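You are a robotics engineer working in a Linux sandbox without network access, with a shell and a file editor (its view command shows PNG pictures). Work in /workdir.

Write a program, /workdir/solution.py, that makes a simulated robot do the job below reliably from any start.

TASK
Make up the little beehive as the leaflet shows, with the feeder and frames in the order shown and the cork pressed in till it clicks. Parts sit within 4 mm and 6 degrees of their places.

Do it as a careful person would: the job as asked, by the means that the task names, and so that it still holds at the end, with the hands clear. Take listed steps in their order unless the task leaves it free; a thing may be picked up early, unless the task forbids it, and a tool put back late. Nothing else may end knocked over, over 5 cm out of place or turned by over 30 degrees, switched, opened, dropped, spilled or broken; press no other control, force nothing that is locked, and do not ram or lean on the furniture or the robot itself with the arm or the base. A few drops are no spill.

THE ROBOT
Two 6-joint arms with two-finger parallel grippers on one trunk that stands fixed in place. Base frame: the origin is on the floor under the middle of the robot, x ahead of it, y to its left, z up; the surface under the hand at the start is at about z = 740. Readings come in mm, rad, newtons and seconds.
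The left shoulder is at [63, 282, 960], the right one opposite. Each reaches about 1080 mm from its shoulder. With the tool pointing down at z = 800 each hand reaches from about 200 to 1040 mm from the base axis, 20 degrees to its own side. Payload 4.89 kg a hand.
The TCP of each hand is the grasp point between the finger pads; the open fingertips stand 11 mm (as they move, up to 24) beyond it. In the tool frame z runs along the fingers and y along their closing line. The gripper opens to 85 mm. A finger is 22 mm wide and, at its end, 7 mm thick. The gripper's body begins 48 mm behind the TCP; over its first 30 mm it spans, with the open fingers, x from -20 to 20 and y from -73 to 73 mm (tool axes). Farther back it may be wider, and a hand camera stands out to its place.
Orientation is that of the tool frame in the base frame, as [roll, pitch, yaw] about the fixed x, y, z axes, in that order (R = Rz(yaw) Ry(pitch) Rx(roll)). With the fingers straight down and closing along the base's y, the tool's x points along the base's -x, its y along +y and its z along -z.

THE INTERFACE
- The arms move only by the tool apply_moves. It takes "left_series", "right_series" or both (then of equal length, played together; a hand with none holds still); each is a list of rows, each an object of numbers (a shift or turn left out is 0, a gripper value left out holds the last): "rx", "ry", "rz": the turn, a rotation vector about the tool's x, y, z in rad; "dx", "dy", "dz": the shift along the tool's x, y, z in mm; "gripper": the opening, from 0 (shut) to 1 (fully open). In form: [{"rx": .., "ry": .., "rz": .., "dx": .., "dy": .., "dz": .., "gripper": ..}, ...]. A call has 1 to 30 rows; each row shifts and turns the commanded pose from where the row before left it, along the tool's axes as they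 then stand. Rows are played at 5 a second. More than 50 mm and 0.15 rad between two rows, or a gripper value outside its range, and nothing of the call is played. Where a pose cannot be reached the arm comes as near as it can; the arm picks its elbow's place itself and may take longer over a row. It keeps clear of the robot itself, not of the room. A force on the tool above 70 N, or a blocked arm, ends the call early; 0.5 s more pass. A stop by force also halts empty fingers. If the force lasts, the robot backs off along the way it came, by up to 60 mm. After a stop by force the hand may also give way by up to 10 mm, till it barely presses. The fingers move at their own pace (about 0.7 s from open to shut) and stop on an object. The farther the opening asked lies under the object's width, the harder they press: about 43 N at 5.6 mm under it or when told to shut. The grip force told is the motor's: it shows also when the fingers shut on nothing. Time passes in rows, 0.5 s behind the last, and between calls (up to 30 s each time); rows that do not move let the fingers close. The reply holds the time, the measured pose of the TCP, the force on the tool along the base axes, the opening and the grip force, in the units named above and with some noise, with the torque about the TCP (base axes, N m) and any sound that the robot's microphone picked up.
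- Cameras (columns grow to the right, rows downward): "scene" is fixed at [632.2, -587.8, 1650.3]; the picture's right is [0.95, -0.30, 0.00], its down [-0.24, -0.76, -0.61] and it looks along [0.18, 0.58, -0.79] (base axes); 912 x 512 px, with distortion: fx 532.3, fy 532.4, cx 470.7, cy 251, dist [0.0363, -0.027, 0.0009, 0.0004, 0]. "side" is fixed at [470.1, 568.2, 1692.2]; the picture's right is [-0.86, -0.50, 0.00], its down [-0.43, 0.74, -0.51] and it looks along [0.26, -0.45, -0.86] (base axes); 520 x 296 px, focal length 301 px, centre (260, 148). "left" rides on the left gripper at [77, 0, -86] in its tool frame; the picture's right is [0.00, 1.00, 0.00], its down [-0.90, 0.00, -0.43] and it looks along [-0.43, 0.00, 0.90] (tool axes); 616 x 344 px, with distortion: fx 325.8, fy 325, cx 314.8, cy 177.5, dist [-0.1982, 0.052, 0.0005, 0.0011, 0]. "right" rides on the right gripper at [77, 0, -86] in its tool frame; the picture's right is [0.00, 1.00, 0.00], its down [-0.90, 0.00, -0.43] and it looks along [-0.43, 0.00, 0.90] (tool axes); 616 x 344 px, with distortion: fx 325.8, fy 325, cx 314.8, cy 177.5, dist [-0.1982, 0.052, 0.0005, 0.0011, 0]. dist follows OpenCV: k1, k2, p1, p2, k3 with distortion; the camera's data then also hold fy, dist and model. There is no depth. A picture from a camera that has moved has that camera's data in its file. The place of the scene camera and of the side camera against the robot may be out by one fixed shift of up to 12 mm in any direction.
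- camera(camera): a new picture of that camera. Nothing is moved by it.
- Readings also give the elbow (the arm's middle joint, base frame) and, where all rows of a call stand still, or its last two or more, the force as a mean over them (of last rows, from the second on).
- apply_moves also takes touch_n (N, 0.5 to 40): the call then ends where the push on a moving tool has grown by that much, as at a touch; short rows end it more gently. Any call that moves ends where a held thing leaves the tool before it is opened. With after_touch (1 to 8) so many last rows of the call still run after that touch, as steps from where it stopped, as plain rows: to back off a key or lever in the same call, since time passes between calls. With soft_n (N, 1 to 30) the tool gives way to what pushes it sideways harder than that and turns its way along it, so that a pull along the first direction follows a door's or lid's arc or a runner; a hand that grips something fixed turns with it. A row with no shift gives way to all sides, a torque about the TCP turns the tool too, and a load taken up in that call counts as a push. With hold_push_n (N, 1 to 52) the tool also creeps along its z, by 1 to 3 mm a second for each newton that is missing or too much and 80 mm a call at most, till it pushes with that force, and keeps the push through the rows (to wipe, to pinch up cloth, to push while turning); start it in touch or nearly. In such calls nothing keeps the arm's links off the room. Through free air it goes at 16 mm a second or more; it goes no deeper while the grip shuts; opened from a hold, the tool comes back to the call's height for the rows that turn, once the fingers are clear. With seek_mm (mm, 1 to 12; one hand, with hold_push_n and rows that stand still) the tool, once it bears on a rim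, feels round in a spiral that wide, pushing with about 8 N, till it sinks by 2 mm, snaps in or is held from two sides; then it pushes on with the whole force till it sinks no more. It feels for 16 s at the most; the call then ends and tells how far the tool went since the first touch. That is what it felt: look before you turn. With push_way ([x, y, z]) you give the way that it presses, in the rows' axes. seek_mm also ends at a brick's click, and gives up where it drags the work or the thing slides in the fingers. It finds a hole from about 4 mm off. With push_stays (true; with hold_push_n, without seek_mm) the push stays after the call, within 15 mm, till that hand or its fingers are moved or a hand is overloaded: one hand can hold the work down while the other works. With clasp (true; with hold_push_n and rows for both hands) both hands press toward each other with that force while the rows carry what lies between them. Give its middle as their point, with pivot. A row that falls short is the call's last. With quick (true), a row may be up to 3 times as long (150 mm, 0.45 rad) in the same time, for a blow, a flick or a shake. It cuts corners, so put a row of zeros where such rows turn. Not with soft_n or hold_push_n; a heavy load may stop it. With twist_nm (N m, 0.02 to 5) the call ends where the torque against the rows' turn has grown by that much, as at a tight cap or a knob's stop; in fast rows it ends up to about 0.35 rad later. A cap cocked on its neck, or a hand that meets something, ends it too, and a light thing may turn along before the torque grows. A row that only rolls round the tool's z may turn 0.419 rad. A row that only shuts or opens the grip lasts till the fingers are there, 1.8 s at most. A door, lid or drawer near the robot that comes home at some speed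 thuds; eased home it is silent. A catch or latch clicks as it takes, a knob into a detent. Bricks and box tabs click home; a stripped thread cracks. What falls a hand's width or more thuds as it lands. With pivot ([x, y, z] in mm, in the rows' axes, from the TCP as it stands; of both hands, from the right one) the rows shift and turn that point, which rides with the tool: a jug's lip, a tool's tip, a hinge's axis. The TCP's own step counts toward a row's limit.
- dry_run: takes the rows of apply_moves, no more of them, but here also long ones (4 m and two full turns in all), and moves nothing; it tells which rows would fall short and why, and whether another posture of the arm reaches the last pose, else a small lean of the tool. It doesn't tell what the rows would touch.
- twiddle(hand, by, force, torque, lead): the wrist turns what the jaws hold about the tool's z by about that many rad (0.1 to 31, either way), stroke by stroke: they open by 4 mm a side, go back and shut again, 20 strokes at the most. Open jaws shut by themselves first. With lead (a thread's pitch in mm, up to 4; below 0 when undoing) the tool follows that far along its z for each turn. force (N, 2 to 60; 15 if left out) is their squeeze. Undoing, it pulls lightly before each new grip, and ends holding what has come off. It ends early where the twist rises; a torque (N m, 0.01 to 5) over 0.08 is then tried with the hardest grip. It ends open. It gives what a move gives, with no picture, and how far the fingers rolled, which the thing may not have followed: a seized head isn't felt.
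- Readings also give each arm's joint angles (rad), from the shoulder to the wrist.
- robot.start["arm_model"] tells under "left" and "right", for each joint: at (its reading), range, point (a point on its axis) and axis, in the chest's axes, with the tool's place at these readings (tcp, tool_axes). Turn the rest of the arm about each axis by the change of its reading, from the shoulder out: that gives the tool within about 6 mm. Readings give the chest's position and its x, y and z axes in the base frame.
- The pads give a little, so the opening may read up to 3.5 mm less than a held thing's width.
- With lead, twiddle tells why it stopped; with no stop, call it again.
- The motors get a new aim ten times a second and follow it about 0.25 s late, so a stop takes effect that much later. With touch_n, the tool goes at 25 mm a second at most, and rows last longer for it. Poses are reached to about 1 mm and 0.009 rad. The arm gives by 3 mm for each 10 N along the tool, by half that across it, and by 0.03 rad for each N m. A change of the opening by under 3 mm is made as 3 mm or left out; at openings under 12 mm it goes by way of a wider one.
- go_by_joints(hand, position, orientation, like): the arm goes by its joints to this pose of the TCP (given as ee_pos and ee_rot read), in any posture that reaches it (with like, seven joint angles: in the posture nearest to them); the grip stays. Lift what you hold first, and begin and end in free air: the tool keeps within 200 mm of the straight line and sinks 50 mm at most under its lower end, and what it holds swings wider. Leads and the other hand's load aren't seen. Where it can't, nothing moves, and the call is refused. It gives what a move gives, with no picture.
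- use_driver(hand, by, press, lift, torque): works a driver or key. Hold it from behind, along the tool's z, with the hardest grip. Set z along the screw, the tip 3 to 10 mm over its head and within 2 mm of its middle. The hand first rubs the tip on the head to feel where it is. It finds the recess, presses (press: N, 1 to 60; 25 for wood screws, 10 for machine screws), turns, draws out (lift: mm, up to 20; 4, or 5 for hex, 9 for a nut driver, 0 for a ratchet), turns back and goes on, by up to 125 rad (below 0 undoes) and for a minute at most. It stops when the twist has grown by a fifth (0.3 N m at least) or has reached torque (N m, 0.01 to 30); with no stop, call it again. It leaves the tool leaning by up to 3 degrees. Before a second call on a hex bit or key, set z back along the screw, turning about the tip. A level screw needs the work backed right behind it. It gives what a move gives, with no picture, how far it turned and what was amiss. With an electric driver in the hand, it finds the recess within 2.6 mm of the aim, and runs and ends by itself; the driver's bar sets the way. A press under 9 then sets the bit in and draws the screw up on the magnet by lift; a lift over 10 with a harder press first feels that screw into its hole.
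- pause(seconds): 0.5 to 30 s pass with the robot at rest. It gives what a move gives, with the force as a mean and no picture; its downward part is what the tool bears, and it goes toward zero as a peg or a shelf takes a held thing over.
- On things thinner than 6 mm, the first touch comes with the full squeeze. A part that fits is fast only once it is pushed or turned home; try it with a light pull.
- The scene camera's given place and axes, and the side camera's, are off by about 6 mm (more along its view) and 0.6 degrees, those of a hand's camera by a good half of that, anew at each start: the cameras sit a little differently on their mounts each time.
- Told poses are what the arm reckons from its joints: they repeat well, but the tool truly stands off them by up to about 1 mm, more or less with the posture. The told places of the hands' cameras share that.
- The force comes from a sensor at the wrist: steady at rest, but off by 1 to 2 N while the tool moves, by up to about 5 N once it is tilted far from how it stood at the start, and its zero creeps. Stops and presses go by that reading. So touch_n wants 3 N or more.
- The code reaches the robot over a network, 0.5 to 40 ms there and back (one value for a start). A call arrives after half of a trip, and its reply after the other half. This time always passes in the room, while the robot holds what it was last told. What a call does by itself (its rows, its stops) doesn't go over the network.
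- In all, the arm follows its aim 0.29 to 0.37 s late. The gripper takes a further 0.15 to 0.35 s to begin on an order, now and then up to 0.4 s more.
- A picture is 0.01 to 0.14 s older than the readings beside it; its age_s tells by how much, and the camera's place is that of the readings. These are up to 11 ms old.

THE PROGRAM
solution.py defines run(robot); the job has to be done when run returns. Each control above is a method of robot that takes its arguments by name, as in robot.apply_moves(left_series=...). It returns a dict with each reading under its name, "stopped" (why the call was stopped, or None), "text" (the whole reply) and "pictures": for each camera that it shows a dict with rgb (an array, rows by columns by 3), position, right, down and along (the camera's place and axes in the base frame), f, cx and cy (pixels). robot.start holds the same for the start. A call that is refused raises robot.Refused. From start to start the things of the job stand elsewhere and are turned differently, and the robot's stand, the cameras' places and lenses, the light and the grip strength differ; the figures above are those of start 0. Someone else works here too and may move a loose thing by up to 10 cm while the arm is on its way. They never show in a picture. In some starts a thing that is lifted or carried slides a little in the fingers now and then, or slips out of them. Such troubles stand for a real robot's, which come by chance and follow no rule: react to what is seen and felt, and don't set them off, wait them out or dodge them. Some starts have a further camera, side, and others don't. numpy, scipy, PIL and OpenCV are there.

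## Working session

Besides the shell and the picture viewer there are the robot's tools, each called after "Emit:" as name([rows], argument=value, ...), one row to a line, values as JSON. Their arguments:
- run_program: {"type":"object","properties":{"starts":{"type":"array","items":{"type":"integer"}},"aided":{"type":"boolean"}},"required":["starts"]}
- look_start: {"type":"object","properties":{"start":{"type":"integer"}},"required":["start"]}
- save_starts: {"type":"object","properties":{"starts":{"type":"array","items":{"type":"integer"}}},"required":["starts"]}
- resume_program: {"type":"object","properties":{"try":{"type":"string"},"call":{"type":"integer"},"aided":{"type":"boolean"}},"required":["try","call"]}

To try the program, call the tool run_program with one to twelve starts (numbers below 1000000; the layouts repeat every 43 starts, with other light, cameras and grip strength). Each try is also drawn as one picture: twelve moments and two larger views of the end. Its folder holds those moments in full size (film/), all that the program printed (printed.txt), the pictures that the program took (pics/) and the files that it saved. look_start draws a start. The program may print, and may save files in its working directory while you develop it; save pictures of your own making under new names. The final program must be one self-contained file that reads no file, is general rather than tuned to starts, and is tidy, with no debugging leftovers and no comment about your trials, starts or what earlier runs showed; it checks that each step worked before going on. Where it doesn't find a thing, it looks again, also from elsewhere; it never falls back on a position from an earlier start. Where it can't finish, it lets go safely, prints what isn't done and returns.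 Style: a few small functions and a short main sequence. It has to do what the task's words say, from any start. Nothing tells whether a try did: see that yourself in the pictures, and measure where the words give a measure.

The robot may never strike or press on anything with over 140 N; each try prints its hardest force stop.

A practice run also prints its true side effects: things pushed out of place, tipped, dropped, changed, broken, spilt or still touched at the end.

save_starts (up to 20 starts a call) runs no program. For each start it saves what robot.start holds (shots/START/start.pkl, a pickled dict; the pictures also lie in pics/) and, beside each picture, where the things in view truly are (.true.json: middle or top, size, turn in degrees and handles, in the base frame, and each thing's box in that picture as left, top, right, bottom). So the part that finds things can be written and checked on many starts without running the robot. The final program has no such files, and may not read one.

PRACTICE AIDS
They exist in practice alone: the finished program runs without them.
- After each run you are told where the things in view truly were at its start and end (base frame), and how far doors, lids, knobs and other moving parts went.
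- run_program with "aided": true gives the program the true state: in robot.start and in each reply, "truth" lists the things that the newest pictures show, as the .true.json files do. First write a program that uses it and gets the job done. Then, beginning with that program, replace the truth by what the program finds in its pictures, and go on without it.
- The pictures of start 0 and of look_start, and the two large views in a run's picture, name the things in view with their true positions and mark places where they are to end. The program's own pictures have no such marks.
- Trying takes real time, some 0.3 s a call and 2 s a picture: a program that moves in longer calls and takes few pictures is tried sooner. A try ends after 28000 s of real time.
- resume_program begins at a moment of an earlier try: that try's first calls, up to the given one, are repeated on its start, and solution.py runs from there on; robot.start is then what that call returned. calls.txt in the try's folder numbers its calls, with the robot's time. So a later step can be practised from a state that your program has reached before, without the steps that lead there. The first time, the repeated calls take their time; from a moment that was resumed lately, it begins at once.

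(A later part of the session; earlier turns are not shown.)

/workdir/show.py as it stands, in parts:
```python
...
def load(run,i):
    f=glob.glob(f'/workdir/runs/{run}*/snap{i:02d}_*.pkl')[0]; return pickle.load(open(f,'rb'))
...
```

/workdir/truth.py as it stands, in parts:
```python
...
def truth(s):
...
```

```bash
cd /workdir && cat src/b_parts.py && cat src/d_arm.py && cat collect_tail.py
```

```text
# ---------------------------------------------------------------- the parts
# The hive's x runs along its long side and its entrance faces -y. A frame's origin is the
# middle of its top; that of every other part is the middle of its underside.

def guide(d, foot):
    """The outlines of a flared corner guide that stands d from the floor's middle."""
    return ([(d, foot), (d + 2, foot), (d + 2, 42), (d, 42)],
            [(d, 42), (d + 2, 42), (d + 5.8, 52), (d + 4, 52)])


def teeth(pitch, y, foot, half, top):
    outline = [(-half, foot), (half, foot), (half, foot + 4.5), (half - 3, top), (3 - half, top), (-half, foot + 4.5)]
    return mirror(1, *(along_y(y, outline) + (pitch * k, 0, 0) for k in np.arange(-2.5, 3)))


def frame(colour):
    return Shape(**{colour: [box(10, 74, (-10, 0))], "comb": [box(9, 60, (-96, -10))]})


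FLOOR = Shape(
    pine=[box(117, (-122, 82), (13, 23)), box(103, (68, 82), (23, 39)),
          *mirror(0, box((103, 117), 82, (23, 39)), box((91, 103), (-67, -60), (23, 34)),
                  box((101, 117), (-122, 82), (0, 13)))],
    steel=mirror(0, *mirror(1, *(along_y((60, 82), o) for o in guide(118, 15)),
                            *(along_x((104, 118), o) for o in guide(83, 23)))))
BAR = Shape(red=[box(102, 7, (6, 15.5)), *mirror(0, box((25, 102), 7, (0, 6)))])
BODY = Shape(
    green=[*mirror(0, box((103, 117), 82, (0, 115))),
           *mirror(1, box(103, (68, 82), (0, 101)), box(103, (75, 82), (101, 115)))],
    steel=teeth(38, (68, 75), 101, 7.5, 111))
FEEDER = Shape(white=[box(10, 74, (-10, 0)), box(11, 57.5, (-94.5, -26)), *mirror(1, box(10, (53, 57.5), (-26, -10)))])
BROOD, HONEY = frame("brown"), frame("yellow")
CROWN = Shape(pine=[box(117, 82, (0, 6)), disc(22, (6, 23)), *mirror(0, box((105, 117), 82, (6, 20))),
                    *mirror(1, box(105, (70, 82), (6, 20)))])
CORK = Shape(cork=[disc(12, (0, 12)), disc(16, (12, 26.5))])
ROOF = Shape(
    grey=[*mirror(0, along_x((122, 128), [(-93.5, 0), (93.5, 0), (93.5, 34.5), (0, 64), (-93.5, 34.5)])),
          *mirror(1, box(122, (87.5, 93.5), (0, 34.5)), along_x(134, [(0, 64), (0, 68), (100, 36.5), (100, 32.5)]))],
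    green=[box(134, 9, (64, 83))])
HOLDER = Shape(pine=[*mirror(0, box((116, 128), 82, (0, 98))), *mirror(1, box(116, (66, 82), (80, 98))),
                     *teeth(44, (65, 76), 98, 10.2, 106.5)])
LEAFLET = Shape(white=[apply(pose(rx=-25), box(210, (0, 3), (0, 292)))])


# ---------------------------------------------------------------- the arms

SIDE = {"left": 1, "right": -1}
DOWN = pose(ry=180)
CAMERA = np.array([77.0, 0.0, -86.0])
UPPER_ARM, FOREARM = 425.0, 392.0


def arm_base(hand):
    return np.array([60.0, 420.0 * SIDE[hand], 960.0])


def fingertip(opening):
    """How far the fingertips stand beyond the TCP."""
    return np.sqrt(57.15 ** 2 - (opening / 2 - 5.2) ** 2) - 32.7


@lru_cache(maxsize=None)
def gripper(opening):
    h, tip = opening / 2, fingertip(opening)
    knee = -70 - 0.2 * opening
    links = [(h + 2, tip - 38), (h + 16, tip - 38), (h + 32, tip - 46), (69, knee + 3), (66, knee - 8), (6, -80)]
    return Shape(black=[
        *mirror(1, box(11, (h, h + 7.5), (tip - 38, tip)), box(7.5, (h + 7.5, h + 14), (tip - 38, tip - 6.5)),
                along_x(18, links)),
        box(20, 40, (-100, -48)), disc(39, (-170, -98), 8), box((-56, -30), 18, (-122, -82)),
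        box((38, 99), 17, (-126, -88))])


class Posture:
    """The arm's stand for a tool pose: its spare reach, wrist roll and link places."""

    def __init__(self, hand, T):
        base, z = arm_base(hand), T[:3, 2]
        hub = T[:3, 3] - 242 * z
        away = hub - base
        self.bearing = heading(away) + SIDE[hand] * np.degrees(np.arcsin(min(1, 134 / norm(away[:2]))))
        self.ahead = np.array([np.cos(np.radians(self.bearing)), np.sin(np.radians(self.bearing)), 0])
        across = np.array([-self.ahead[1], self.ahead[0], 0])
        out = unit(np.cross(z, across))
        wrist = hub - 100 * out
        end = wrist + 134 * SIDE[hand] * across
        stretch = norm(end - base)
        self.spare = UPPER_ARM + FOREARM - stretch
        self.roll = heading([-T[:3, 0] @ out, T[:3, 1] @ out])
        self.fine = self.spare > 4 and stretch > 230 and abs(self.roll) < 169 and abs(z @ across) < 0.9
        line = (end - base) / stretch
        along = min(UPPER_ARM, (stretch ** 2 + UPPER_ARM ** 2 - FOREARM ** 2) / (2 * stretch))
        elbow = base + along * line + np.sqrt(UPPER_ARM ** 2 - along ** 2) * np.cross(line, across)
        self.links = np.vstack([np.linspace(hub + 60 * z, hub - 25 * z, 3), np.linspace(hub, wrist - 25 * out, 4),
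                                np.linspace(wrist, end, 4), np.linspace(end, elbow, 10)])


def tool_pose(p, yaw, z=-UP):
    return shifted(swing(-UP, z) @ pose(rz=yaw) @ DOWN, p)


def tool_yaw(hand, T):
    """The tool's yaw, in the turn that the wrist's roll allows."""
    posture = Posture(hand, T)
    near = posture.bearing - posture.roll
    yaw = heading((inv(swing(-UP, T[:3, 2])) @ T @ DOWN)[:2, 0])
    return near + (yaw - near + 180) % 360 - 180


def between(hand, A, B, step=45):
    """The poses that lead from A to B, one a row."""
    a, b = tool_yaw(hand, A), tool_yaw(hand, B)
    turn = abs(b - a) + angle(A[:3, 2], B[:3, 2])
    count = int(max(norm(B[:3, 3] - A[:3, 3]) / step, turn / min(7.5, step / 4))) + 1
    return [tool_pose((1 - t) * A[:3, 3] + t * B[:3, 3], (1 - t) * a + t * b, unit((1 - t) * A[:3, 2] + t * B[:3, 2]))
            for t in np.arange(1, count + 1) / count]


import pickle
SIGHT = unit(np.array([-0.24, 0, 0.97]))
def view_pose(target, distance, yaw, bearing, slant):
    line = apply(pose(ry=-slant, rz=bearing), -UP)
    T = tool_pose((0,0,0), yaw)
    T = swing(apply(T, SIGHT), line) @ T
    return shifted(T, target - distance * line - apply(T, CAMERA))
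def run(robot):
    st={'r':robot.start}; out=[]
    def tool(h):
        r=st['r']; return pose(r[h+'_ee_pos'],*np.degrees(r[h+'_ee_rot']))
    def go(h,*W):
        A=tool(h); P=[A]
        for B in W: P+=between(h,P[-1],B)
        rows=[dict(zip(('dx','dy','dz','rx','ry','rz'),map(float,untwist(inv(a)@b)))) for a,b in zip(P,P[1:])]+[{}]
        for i in range(0,len(rows),30): st['r']=robot.apply_moves(**{h+'_series':rows[i:i+30]})
        e=untwist(inv(W[-1])@tool(h))
        if norm(e[:3])>3: print('ERR',h,e.round(2),st['r']['stopped'])
    def snap(h,tag):
        r=robot.camera(camera=h); out.append(dict(hand=h,tag=tag,pic=r['pictures'][h],truth=r['truth'],tool=tool(h),opening=st['r'][h+'_opening']))
    fl=[t for t in robot.start['truth'] if t['name']=='hive floor'][0]
    park=lambda h:tool_pose((380,540*SIDE[h],1120),0)
    go('right',park('right'))
    for h in('left','right'):
        s=SIDE[h]
        for (x,y),bearing,slant in(((560,380),0,6),((940,360),0,24),((880,40),-15,28),((600,40),-20,8)):
            T=view_pose(np.array([x,y*s,TABLE]),520,bearing*s,bearing*s,slant)
            print(h,T[:3,3].round(),round(Posture(h,T).spare))
            go(h,T); snap(h,'survey')
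        c=np.array(fl['centre']); b=heading(c-arm_base(h))
        for d in(-90,0,90):
            for k,slant in((1,20),(.6,25),(.4,33),(.2,40)):
                T=view_pose(c,300,b+d,b+d*k,slant)
                if Posture(h,T).fine and Posture(h,T).spare>15: break
            print(h,d,k,T[:3,3].round(),round(Posture(h,T).spare))
            go(h,T); snap(h,'floor')
        go(h,park(h))
    pickle.dump(out,open('views.pkl','wb'))
```

```bash
cd /workdir && cat geo.py && cat fit0.py && cat truth.py && cat show.py && cat models0.py | tail -30
```

```text
import itertools
import cv2
import numpy as np
from scipy.spatial import ConvexHull
from scipy.spatial.transform import Rotation

def pose(p=(0,0,0),rx=0,ry=0,rz=0):
    T=np.eye(4); T[:3,:3]=Rotation.from_euler('xyz',[rx,ry,rz],degrees=True).as_matrix(); T[:3,3]=p; return T
inv=np.linalg.inv
def apply(T,P): return np.asarray(P,float)@T[:3,:3].T+T[:3,3]
def unit(v): return v/np.linalg.norm(v,axis=-1,keepdims=True)
def twist(x):
    T=np.eye(4); T[:3,:3]=Rotation.from_rotvec(x[3:]).as_matrix(); T[:3,3]=x[:3]; return T
def box(x,y,z):
    return np.array(list(itertools.product(*[(-s,s) if np.isscalar(s) else s for s in (x,y,z)])),float)
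def lathe(*rings):
    a=np.linspace(0,2*np.pi,24,endpoint=False)
    return np.vstack([np.c_[r*np.cos(a),r*np.sin(a),z+0*a] for r,z in rings])
def along_x(x,outline): return np.array([(e,y,z) for e in ((-x,x) if np.isscalar(x) else x) for y,z in outline],float)
def along_y(y,outline): return along_x(y,outline)[:,[1,0,2]]
def mirror(solids,axis):
    flip=np.where(np.arange(3)==axis,-1,1)
    return solids+[s*flip for s in solids]

class Shape:
    def __init__(self,**coloured):
        planes,self.first,edges=[],[],[]
        self.solids=[]
        for colour,solids in coloured.items():
            for v in solids:
                hull=ConvexHull(v); self.solids.append((v,colour))
                self.first.append(sum(map(len,planes)))
                planes.append(np.unique(hull.equations.round(5),axis=0))
                for i,js in enumerate(hull.neighbors):
                    for j in js[js>i]:
                        n,m=hull.equations[[i,j],:3]
                        if n@m<0.999:
                            a,b=v[np.intersect1d(hull.simplices[i],hull.simplices[j])]
                            k=int(np.linalg.norm(b-a)/4)+1
                            edges+=[(a+(b-a)*t,unit(b-a),n,m,a,b) for t in (np.arange(k)+.5)/k]
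        self.planes=np.vstack(planes)
        e=np.array(edges)
        P,n,m=e[:,0],e[:,2],e[:,3]
        keep=(self.distance(P+.4*n)>.2)&(self.distance(P+.4*m)>.2)
        for a,b in((n,m),(m,n)):
            keep&=self.distance(P+.4*unit(b-a*np.sum(a*b,1,keepdims=True))-.1*a)>0
        self.edges=e[keep]
    def distance(self,P):
        d=P@self.planes[:,:3].T+self.planes[:,3]
        return np.maximum.reduceat(d,self.first,axis=1).min(1)
    def hides(self,eye,P):
        d=(P-eye)@self.planes[:,:3].T; h=self.planes[:,:3]@eye+self.planes[:,3]
        t=-h/np.where(d==0,1e-9,d)
        enter=np.maximum.reduceat(np.where(d<0,t,0),self.first,axis=1)
        leave=np.minimum.reduceat(np.where(d>=0,t,9),self.first,axis=1)
        margin=1/np.linalg.norm(P-eye,axis=1,keepdims=True)
        return ((enter<leave-.3*margin)&(enter<1-margin)).any(1)
    def seen_edges(self,eye):
        P,_,n,m=self.edges.transpose(1,0,2)[:4]
        a,b=np.sum(n*(eye-P),1)>0,np.sum(m*(eye-P),1)>0
        e=self.edges[(a!=b)|(a&b&(np.sum(n*m,1)<.8))]
        return e[~self.hides(eye,e[:,0])]

class View:
    def __init__(self,pic):
        self.rgb=pic['rgb']; T=np.eye(4)
        T[:3,:3]=Rotation.from_matrix(np.array([pic['right'],pic['down'],pic['along']]).T).as_matrix(); T[:3,3]=pic['position']
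        self.told=T; self.T=T
        self.f=np.array([pic['f'],pic.get('fy',pic['f'])]); self.c=np.array([pic['cx'],pic['cy']]); self.dist=pic.get('dist',np.zeros(5))
        self.log=np.log(cv2.GaussianBlur(self.rgb.astype(np.float32),(0,0),.6)+25)
        self.mask=np.ones(self.rgb.shape[:2],np.float32)
    def pixels(self,q):
        z=np.maximum(q[...,2],1); x,y=q[...,0]/z,q[...,1]/z; r=x*x+y*y
        k1,k2,p1,p2,k3=self.dist; r=np.minimum(r,3); g=1+r*(k1+r*(k2+r*k3))
        return np.stack([x*g+2*p1*x*y+p2*(r+2*x*x),y*g+p1*(r+2*y*y)+2*p2*x*y],-1)*self.f+self.c+PIXOFF
    def project(self,P): return self.pixels(apply(inv(self.T),P))
PIXOFF=-0.5
def sample(img,uv):
    uv=uv.astype(np.float32)
    return cv2.remap(img,uv[...,0],uv[...,1],cv2.INTER_LINEAR,borderValue=0)
def match(view,shape,T,reach,others=()):
    """edge points (part frame), image normals, matched pixel, strength"""
    eye=view.T[:3,3]
    e=shape.seen_edges(apply(inv(T),eye)); P=apply(T,e[:,0])
    ok=np.ones(len(P),bool)
    for s,U in others: ok&=~s.hides(apply(inv(U),eye),apply(inv(U),P))
    uv=view.project(P); t=view.project(apply(T,e[:,0]+e[:,1]))-uv
    n=unit(t[:,::-1]*[1,-1]+1e-9)
    ok&=sample(view.mask,uv[:,None]+n[:,None]*np.array([-reach-2,0,reach+2])[:,None]).min(1)>.99
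    e,uv,n=e[ok],uv[ok],n[ok]
    if not len(e): return e,n,uv,np.zeros(0)
    s=np.arange(-reach-1.5,reach+1.6,.5); side=n[:,::-1]*[1,-1]
    prof=sum(sample(view.log,uv[:,None]+n[:,None]*s[:,None]+k*side[:,None]) for k in(-1.5,0,1.5))/3
    g=np.linalg.norm(prof[:,4:]-prof[:,:-4],axis=2); s=s[2:-2]
    peak=(g[:,1:-1]>=g[:,:-2])&(g[:,1:-1]>g[:,2:])
    val=np.where(peak,np.minimum(g[:,1:-1],.3)*np.exp(-(s[1:-1]/reach)**2),0); i=val.argmax(1)+1; k=np.arange(len(e))
    a,b,c=g[k,i-1],g[k,i],g[k,i+1]
    off=s[i]+.25*np.clip((a-c)/(a-2*b+c-1e-6),-1,1)
    w=np.clip((b-.05)/.15,0,1)*(val.max(1)>0)
    return e,n,uv+n*off[:,None],w
def draw(view,items,sc=2):
    im=cv2.resize(view.rgb[:,:,::-1],None,fx=sc,fy=sc,interpolation=cv2.INTER_CUBIC)
    for shape,T in items:
        e=shape.seen_edges(apply(inv(T),view.T[:3,3])); P=apply(T,e[:,0]); ok=apply(inv(view.T),P)[:,2]>20
        for s,U in items:
            if s is not shape or U is not T: ok&=~s.hides(apply(inv(U),view.T[:3,3]),apply(inv(U),P))
        for u in view.project(P[ok]):
            if abs(u).max()<2000: cv2.circle(im,tuple(((u+.5)*sc-.5).round().astype(int).tolist()),1,(255,0,255),-1)
    return im
import sys,pickle
from models0 import *
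from show import load
from truth import truth
ids=[i for i in range(32)]
D={i:load('006',i) for i in ids}
V={i:View(D[i]['pic']) for i in ids}
for v in V.values():
    m=v.mask
    for s in(0,1):
        poly=np.array([(175,222),(207,222),(208,262),(185,344),(5,344),(25,305),(115,285),(145,245)])
        if s: poly[:,0]=620-poly[:,0]
        cv2.fillPoly(m,[poly],0)
hand={i:0 if i<20 else 1 for i in ids}
it=items(truth(18)); names=[a for a,_,_ in it]; shapes=[s for _,s,_ in it]; Ts=[T for _,_,T in it]
cal=[np.eye(4),np.eye(4)]
def step(reach,use):
    global cal
    n=12+6*len(Ts); H=np.zeros((n,n)); g=np.zeros(n); tot=0; cnt=0
    for i in ids:
        v=V[i]; v.T=v.told@cal[hand[i]]
        for k,(s,T) in enumerate(zip(shapes,Ts)):
            if np.linalg.norm(T[:3,3]-v.T[:3,3])>420: continue
            e,nn,uv,w=match(v,s,T,reach,[(a,b) for j,(a,b) in enumerate(zip(shapes,Ts)) if j!=k])
            if len(e)<5: continue
            def res(x): return np.sum(nn*(v.pixels(apply(inv(v.T@twist(x[:6]))@T@twist(x[6:]),e[:,0]))-uv),1)
            r=res(np.zeros(12)); J=np.array([(res(np.eye(12)[a]*1e-4)-r)/1e-4 for a in range(12)]).T
            if names[k] not in use: J[:,:6]=0
            w=w/(1+(r/(reach/4))**2)
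            ix=np.r_[6*hand[i]+np.arange(6),12+6*k+np.arange(6)]
            H[np.ix_(ix,ix)]+=J.T@(J*w[:,None]); g[ix]+=J.T@(r*w); tot+=(w*r*r).sum(); cnt+=w.sum()
    pr=np.r_[np.tile([.1]*3+[1e3]*3,2),np.concatenate([[.01,.01,1e9 if 'frame' not in a or 'holder' in a else .1,1e12,1e12,10] for a in names])]
    x=-np.linalg.solve(H+np.diag(pr),g)
    cal=[cal[h]@twist(x[6*h:6*h+6]) for h in(0,1)]
    for k in range(len(Ts)): Ts[k]=Ts[k]@twist(x[12+6*k:18+6*k])
    print(reach,np.sqrt(tot/cnt).round(2),int(cnt),[np.r_[c[:3,3],np.degrees(Rotation.from_matrix(c[:3,:3]).as_rotvec())].round(2).tolist() for c in cal])
def edges(name,reach=4):
    k=names.index(name); s,T=shapes[k],Ts[k]; acc={}
    for i in ids:
        v=V[i]; v.T=v.told@cal[hand[i]]
        if np.linalg.norm(T[:3,3]-v.T[:3,3])>400: continue
        e,nn,uv,w=match(v,s,T,reach,[(a,b) for j,(a,b) in enumerate(zip(shapes,Ts)) if j!=k])
        if len(e)<5: continue
        f=lambda d:np.sum(nn*(v.project(apply(T,e[:,0]+d))-uv),1)
        r=f(0); J=np.array([(f(np.eye(3)[a]*.01)-r)/.01 for a in range(3)]).T
        for ee,rr,jj,ww in zip(e,r,J,w):
            sg=np.sign(ee[4,:2]+ee[5,:2]); sg[sg==0]=1; sg=np.r_[sg,1]
            if name=='hive floor': sg[1]=1
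            key=tuple(sorted([tuple((ee[4]*sg).round(1).tolist()),tuple((ee[5]*sg).round(1).tolist())]))
            acc.setdefault(key,[]).append(np.r_[jj*sg,rr,ww])
    print(name)
    for key,a in sorted(acc.items()):
        a=np.array(a)
        if a[:,4].sum()<MINW: continue
        d=np.zeros(3)
        for sc in(3,2,1,.7,.5,.5):
            r=a[:,3]+a[:,:3]@d; w=a[:,4]/(1+(r/sc)**2); H=a[:,:3].T@(a[:,:3]*w[:,None])+np.eye(3)*.5
            d=-np.linalg.solve(H,a[:,:3].T@(w*a[:,3]))
        print('  ',key,d.round(1),int(w.sum()),'/',len(a))
MINW=40
if __name__=='__main__':
    try: cal,Ts=pickle.load(open('fit0.pkl','rb')); R=(3,2,2)
    except Exception: R=(8,6,4,3,2)
    for r in R: step(r,('frame holder','crown board','hive floor','entrance bar','honey frame','frame feeder'))
    pickle.dump((cal,Ts),open('fit0.pkl','wb'))
    for a,T in zip(names,Ts): print(a,apply(T,S[a][1]).round(1),np.degrees(np.arctan2(T[1,0],T[0,0])).round(1),end='; ')
    for a in sys.argv[1:]: edges(a)
import json,glob,os
def truth(s):
    T={}
    out=[]
    for f in glob.glob(f'/workdir/shots/{s}/pics/*.true.json'):
        for t in json.load(open(f))['things']:
            key=(t['name'],tuple(t['centre']))
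            if key not in T:
                T[key]=t; out.append(t)
    return sorted(out,key=lambda t:(t['name'],t['centre'][1]))
if __name__=='__main__':
    import sys
    for s in map(int,sys.argv[1:]):
        c=json.load(open(f'/workdir/shots/{s}/pics/000_scene.json'))
        print('---',s,c['position'],c['f'],os.path.exists(f'/workdir/shots/{s}/pics/000_side.json'))
        for t in truth(s): print('  ',t['name'].ljust(14),[int(x) for x in t['centre']],[int(x) for x in t['size']],t['yaw'],t['tilt'],t['foot_top_z'], {k:v for k,v in t.items() if k not in('name','centre','size','yaw','tilt','foot_top_z','box')} or '')
import sys,pickle,glob,cv2,numpy as np
def load(run,i):
    f=glob.glob(f'/workdir/runs/{run}*/snap{i:02d}_*.pkl')[0]; return pickle.load(open(f,'rb'))
if __name__=='__main__':
    run=sys.argv[1]; sc=float(sys.argv[2]); cols=int(sys.argv[3]); ids=list(map(int,sys.argv[4:]))
    ims=[]
    for i in ids:
        im=cv2.resize(load(run,i)['pic']['rgb'][:,:,::-1],None,fx=sc,fy=sc,interpolation=cv2.INTER_CUBIC)
        cv2.putText(im,str(i),(5,20),0,0.7,(0,255,255),2); ims.append(im)
    while len(ims)%cols: ims.append(ims[0]*0)
    cv2.imwrite('/workdir/pics/a.png',np.vstack([np.hstack(ims[k:k+cols]) for k in range(0,len(ims),cols)]))
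from geo import *
from importlib import reload
FB,FR=23,39
floor=Shape(pine=[box(117,(-122,82),(13,FB)),box(103,(68,82),(FB,FR))]+mirror([box((103,117),82,(FB,FR)),box((91,103),(-67,-60),(FB,FB+12)),box((101,117),(-122,82),(0,13))],0),
  steel=mirror([along_y(y,[(118,15),(120,15),(120,42),(118,42)]) for y in((-82,-60),(60,82))]+[along_y(y,[(118,42),(120,42),(123.8,52),(122,52)]) for y in((-82,-60),(60,82))]+mirror([along_x((104,118),[(83,23),(85,23),(85,42),(83,42)]),along_x((104,118),[(83,42),(85,42),(88.8,52),(87,52)])],1),0))
body=Shape(green=mirror([box((103,117),82,(0,115))],0)+mirror([box(103,(68,82),(0,101)),box(103,(75,82),(101,115))],1),
  steel=mirror([along_y((68,75),[(x-7.5,101),(x+7.5,101),(x+7.5,105),(x+4,111),(x-4,111),(x-7.5,105)]) for x in np.arange(-2.5,3)*38],1))
crown=Shape(pine=[box(117,82,(0,6)),lathe((22,6),(22,23))]+mirror([box((105,117),82,(6,20))],0)+mirror([box(105,(70,82),(6,20))],1))
roof=Shape(grey=[along_x(128,[(-93,0),(93,0),(93,34.5),(0,64),(-93,34.5)])]+mirror([along_x(134,[(0,64),(0,67.5),(100,36),(100,32.5)])],1),green=[box(134,9,(64,83.5))])
bar=Shape(red=[box(102,7,(6,15.5))]+mirror([box((25,102),7,(0,6))],0))
cork=Shape(cork=[lathe((10,0),(12,14)),lathe((16,14),(16,26.5))])
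def frame(c): return Shape(**{c:[box(10,74,(-10,0)),box(9,60,(-96,-10))]})
honey=frame('yellow'); brood=frame('brown')
feeder=Shape(white=[box(10,74,(-10,0)),box(11,57.5,(-94.5,-26))]+mirror([box(10,(53,57.5),(-26,-10))],1))
holder=Shape(pine=mirror([box((116,128),82,(0,98))],0)+mirror([box(116,(66,82),(80,98))]+[along_y((65,76),[(x-10,98),(x+10,98),(x+10,103),(x+7.5,106.5),(x-7.5,106.5),(x-10,103)]) for x in np.arange(-2.5,3)*44],1))
leaflet=Shape(white=[apply(pose(rx=-25),box(210,(0,3),(0,292)))])
S={'hive floor':(floor,(0,-16.75,26)),'hive body':(body,(0,0,57.5)),'crown board':(crown,(0,0,11.5)),'hive roof':(roof,(0,0,42)),'entrance bar':(bar,(0,0,8)),'cork stopper':(cork,(0,0,13.3)),'honey frame':(honey,(0,0,-48.5)),'brood frame':(brood,(0,0,-48.5)),'frame feeder':(feeder,(0,0,-47.5)),'frame holder':(holder,(0,0,53.5)),'hive leaflet':(leaflet,(0,96,132))}
def items(truth):
    out=[]
    for t in truth:
        if t['name'] in S and not t['tilt']:
            s,c=S[t['name']]; T=pose(t['centre'],rz=t['yaw'])@pose(-np.array(c))
            if 'frame' not in t['name'] or 'holder' in t['name']: T[2,3]=740
            out.append((t['name'],s,T))
    return out
```

```bash
cd /workdir && cat > mv.py <<'EOF'
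import sys,pickle,cv2,numpy as np
s=sys.argv[1]; ids=list(map(int,sys.argv[2:]))
V=pickle.load(open(f'runs/009_start{s}/views.pkl','rb'))
ims=[]
for i in ids:
    im=V[i]['pic']['rgb'][:,:,::-1].copy(); cv2.putText(im,f"{i} {V[i]['hand']}",(5,20),0,0.6,(0,255,255),2); ims.append(im)
while len(ims)%3: ims.append(ims[0]*0)
cv2.imwrite('pics/a.png',np.vstack([np.hstack(ims[k:k+3]) for k in range(0,len(ims),3)]))
EOF
python3 mv.py 38 0 1 2 3 4 5 7 8 9 10 11 12
```

```text
(no output)
```

View /workdir/pics/a.png

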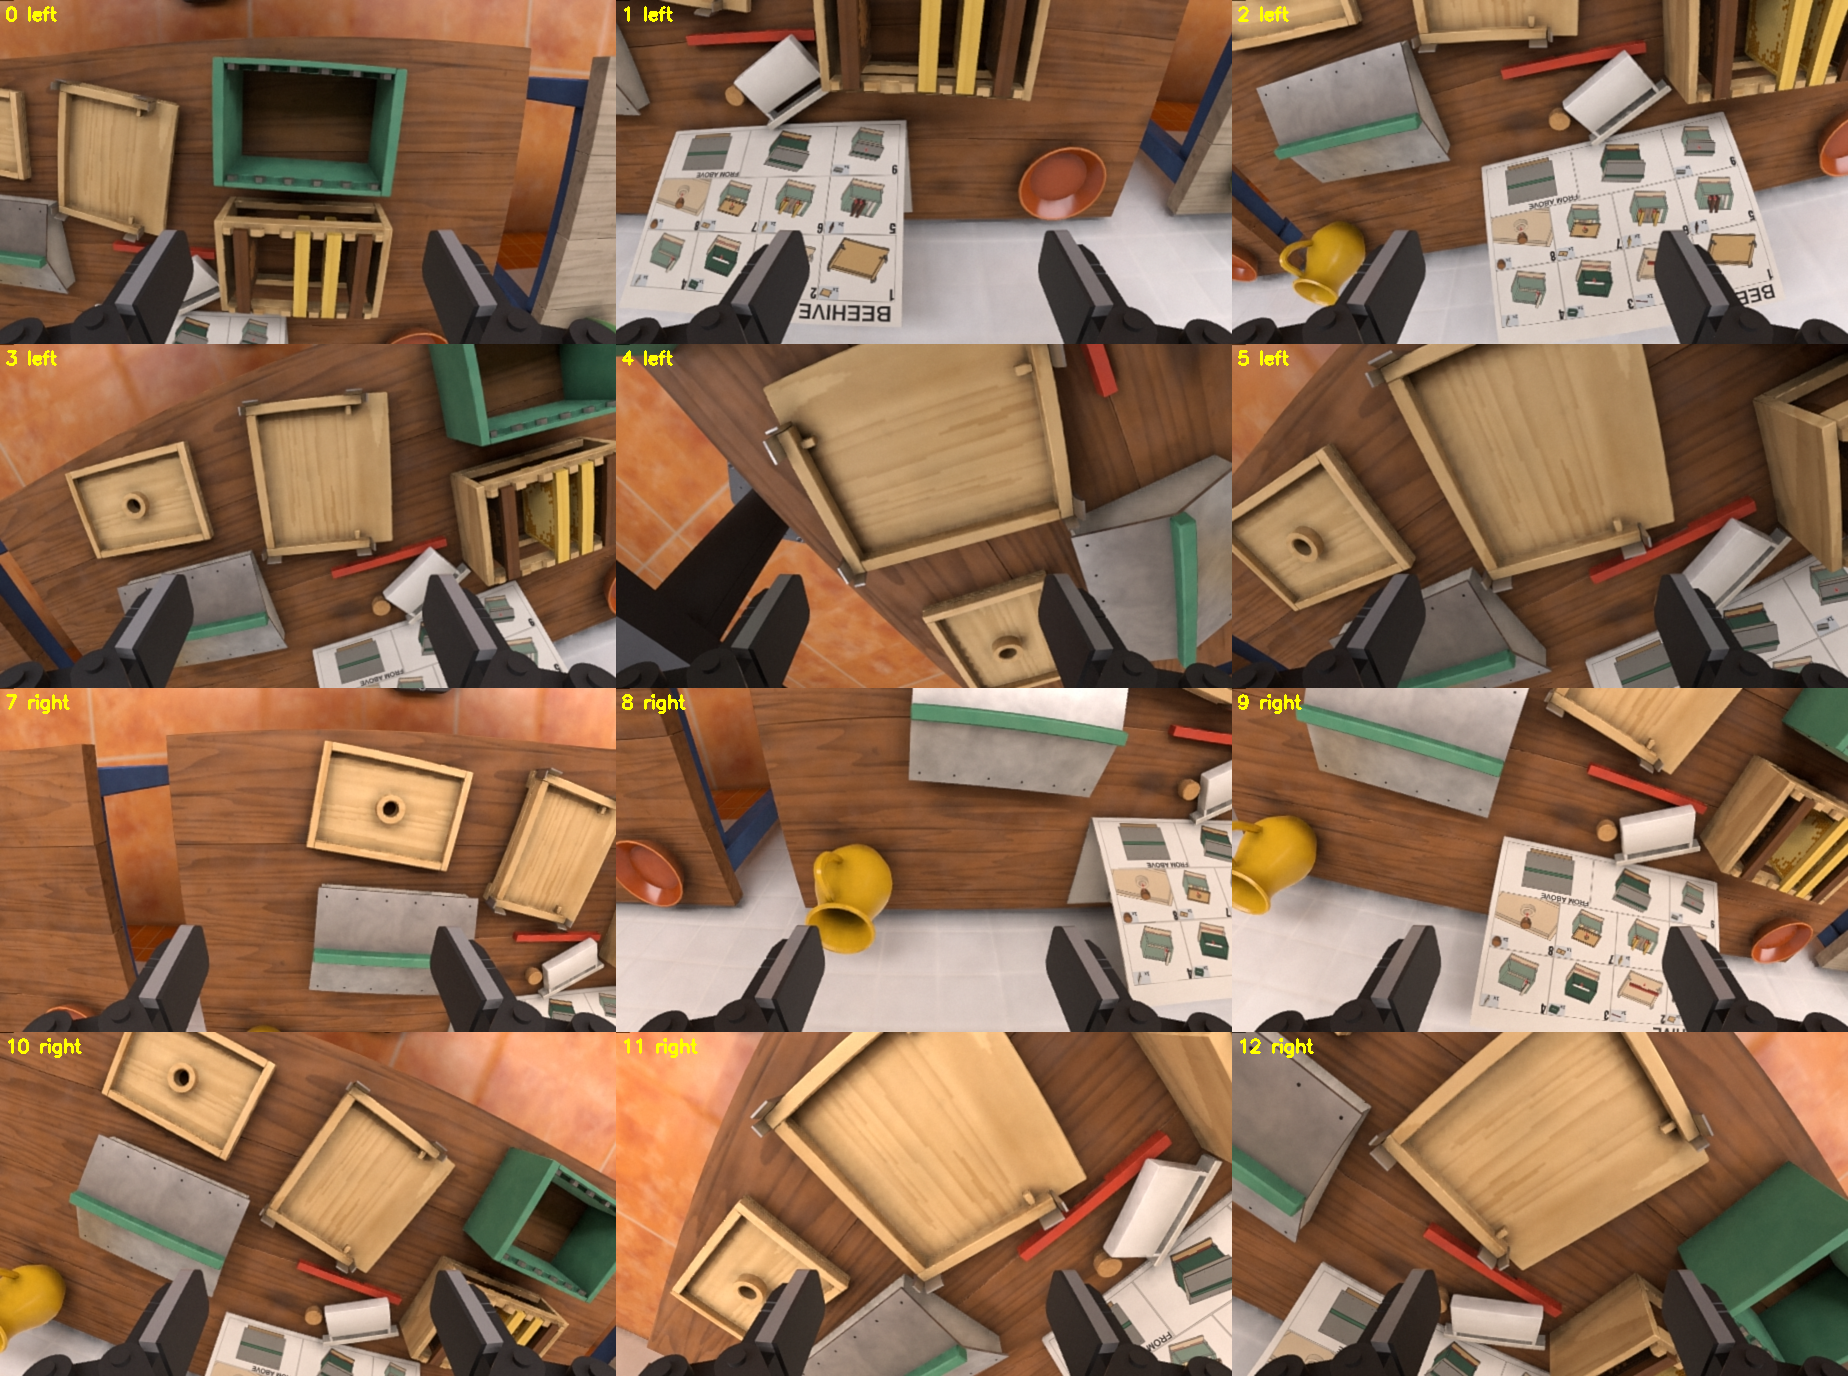

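```bash
cd /workdir && python3 - <<'EOF'
import pickle
from truth import truth
for s in (0,2,5,9,12,19,26,27,36,38,41,60):
    V=pickle.load(open(f'runs/009_start{s}/views.pkl','rb'))
    seen={}
    for i,v in enumerate(V):
        for t in v['truth']:
            seen.setdefault(t['name'],{}).setdefault((tuple(round(x) for x in t['centre']),t['yaw'],t['tilt'],tuple(round(x) for x in t['size'])),[]).append(i)
    print(s,'feeder',seen['frame feeder'],'saved',[(t['centre'],t['tilt']) for t in truth(s%43) if t['name']=='frame feeder'])
    print('    leaflet',list(seen['hive leaflet']))
    for n in seen:
        if len(seen[n])>(2 if n in('honey frame','brood frame') else 1): print('   multi',n,seen[n])
print(V[0]['truth'][0], V[0]['pic'].keys())
EOF
```

```text
0 feeder {((925, 311, 801), -90.0, 0, (22, 148, 95)): [0, 1, 2, 3, 4, 5, 6, 7, 8, 9, 10, 11, 12, 13]} saved [([925.0, 311.0, 801.0], 0)]
    leaflet [((1199, 67, 873), -91.0, 0, (420, 193, 265))]
2 feeder {((878, 29, 794), -170.0, 7, (22, 148, 95)): [0, 1, 2, 3, 4, 5, 6, 7, 8, 9, 10, 11, 12, 13]} saved [([878.0, 29.0, 794.0], 7)]
    leaflet [((1043, -180, 873), -91.0, 0, (420, 193, 265))]
5 feeder {((928, -18, 751), 2.0, 89, (22, 148, 95)): [0, 1, 2, 3, 4, 5, 6, 7, 8, 9, 10, 11, 12, 13]} saved [([928.0, -18.0, 751.0], 89)]
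    leaflet [((1083, 34, 873), -89.0, 0, (420, 193, 265))]
9 feeder {((859, -4, 751), 169.0, 89, (22, 148, 95)): [0, 1, 2, 3, 4, 5, 6, 7, 8, 9, 10, 11, 12, 13]} saved [([859.0, -4.0, 751.0], 89)]
    leaflet [((1037, 11, 873), -89.0, 0, (420, 193, 265))]
12 feeder {((912, 237, 801), -82.0, 0, (22, 148, 95)): [0, 1, 2, 3, 4, 5, 6, 7, 8, 9, 10, 11, 12, 13]} saved [([912.0, 237.0, 801.0], 0)]
    leaflet [((1148, -61, 873), -92.0, 0, (420, 193, 265))]
19 feeder {((876, 310, 801), -94.0, 0, (22, 148, 95)): [0, 1, 2, 3, 4, 5, 6, 7, 8, 9, 10, 11, 12, 13]} saved [([876.0, 310.0, 801.0], 0)]
    leaflet [((1141, 25, 873), -89.0, 0, (420, 193, 265))]
26 feeder {((754, 466, 794), -139.0, 7, (22, 148, 95)): [0, 1, 2, 3, 4, 5, 6, 7, 8, 9, 10, 11, 12, 13]} saved [([754.0, 466.0, 794.0], 7)]
    leaflet [((1044, -69, 873), -91.0, 0, (420, 193, 265))]
27 feeder {((1045, 26, 787), 0.0, 0, (22, 148, 95)): [0, 1, 2, 3, 4, 5, 6, 7, 8, 9, 10, 11, 12, 13]} saved [([1045.0, 26.0, 787.0], 0)]Traceback (most recent call last):
  File "<stdin>", line 10, in <module>
KeyError: 'hive leaflet'
```

```bash
cd /workdir && python3 - <<'EOF'
import pickle
from truth import truth
for s in (27,36,38,41,60):
    V=pickle.load(open(f'runs/009_start{s}/views.pkl','rb'))
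    seen={}
    for i,v in enumerate(V):
        for t in v['truth']:
            seen.setdefault(t['name'],{}).setdefault((tuple(round(x) for x in t['centre']),t['yaw'],t['tilt'],tuple(round(x) for x in t['size'])),[]).append(i)
    print(s,'feeder',list(seen['frame feeder']),'saved',[(t['centre'],t['tilt']) for t in truth(s%43) if t['name']=='frame feeder'])
    print('    leaflet',list(seen.get('hive leaflet',[])), list(seen))
    for n in seen:
        if len(seen[n])>(2 if n in('honey frame','brood frame') else 1): print('   multi',n,seen[n])
print(V[0]['truth'][0], V[0]['pic'].keys())
EOF
python3 mv.py 27 0 1 2 3 4 5 7 8 9 10 11 12
```

```text
27 feeder [((1045, 26, 787), 0.0, 0, (22, 148, 95))] saved [([1045.0, 26.0, 787.0], 0)]
    leaflet [] ['hive floor', 'entrance bar', 'hive body', 'frame feeder', 'honey frame', 'brood frame', 'crown board', 'hive roof', 'cork stopper', 'frame holder']
36 feeder [((822, 45, 751), 86.0, 89, (22, 148, 95))] saved [([822.0, 45.0, 751.0], 89)]
    leaflet [((1045, -116, 873), -92.0, 0, (420, 193, 265))] ['hive floor', 'entrance bar', 'hive body', 'frame feeder', 'honey frame', 'brood frame', 'crown board', 'hive roof', 'cork stopper', 'frame holder', 'hive leaflet']
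38 feeder [((881, 146, 759), -150.0, 101, (22, 148, 95))] saved [([881.0, 146.0, 759.0], 101)]
    leaflet [((1054, 116, 873), -89.0, 0, (420, 193, 265))] ['hive floor', 'entrance bar', 'hive body', 'frame feeder', 'honey frame', 'brood frame', 'crown board', 'hive roof', 'cork stopper', 'frame holder', 'hive leaflet', 'porch pitcher']
41 feeder [((1000, 189, 787), 4.0, 0, (22, 148, 95))] saved [([1000.0, 189.0, 787.0], 0)]
    leaflet [((1141, -91, 873), -92.0, 0, (420, 193, 265))] ['hive floor', 'entrance bar', 'hive body', 'frame feeder', 'honey frame', 'brood frame', 'crown board', 'hive roof', 'cork stopper', 'frame holder', 'hive leaflet']
60 feeder [((938, 40, 787), -155.0, 0, (22, 148, 95))] saved [([938.0, 40.0, 787.0], 0)]
    leaflet [] ['hive floor', 'entrance bar', 'hive body', 'frame feeder', 'honey frame', 'brood frame', 'crown board', 'hive roof', 'cork stopper', 'frame holder']
{'name': 'hive floor', 'centre': [699.0, -59.0, 766.0], 'size': [247.0, 210.0, 52.0], 'yaw': -5.0, 'tilt': 0, 'foot_top_z': [740.0, 792.0]} dict_keys(['position', 'right', 'down', 'along', 'f', 'cx', 'cy', 'fy', 'dist', 'model', 'age_s', 'rgb'])
```

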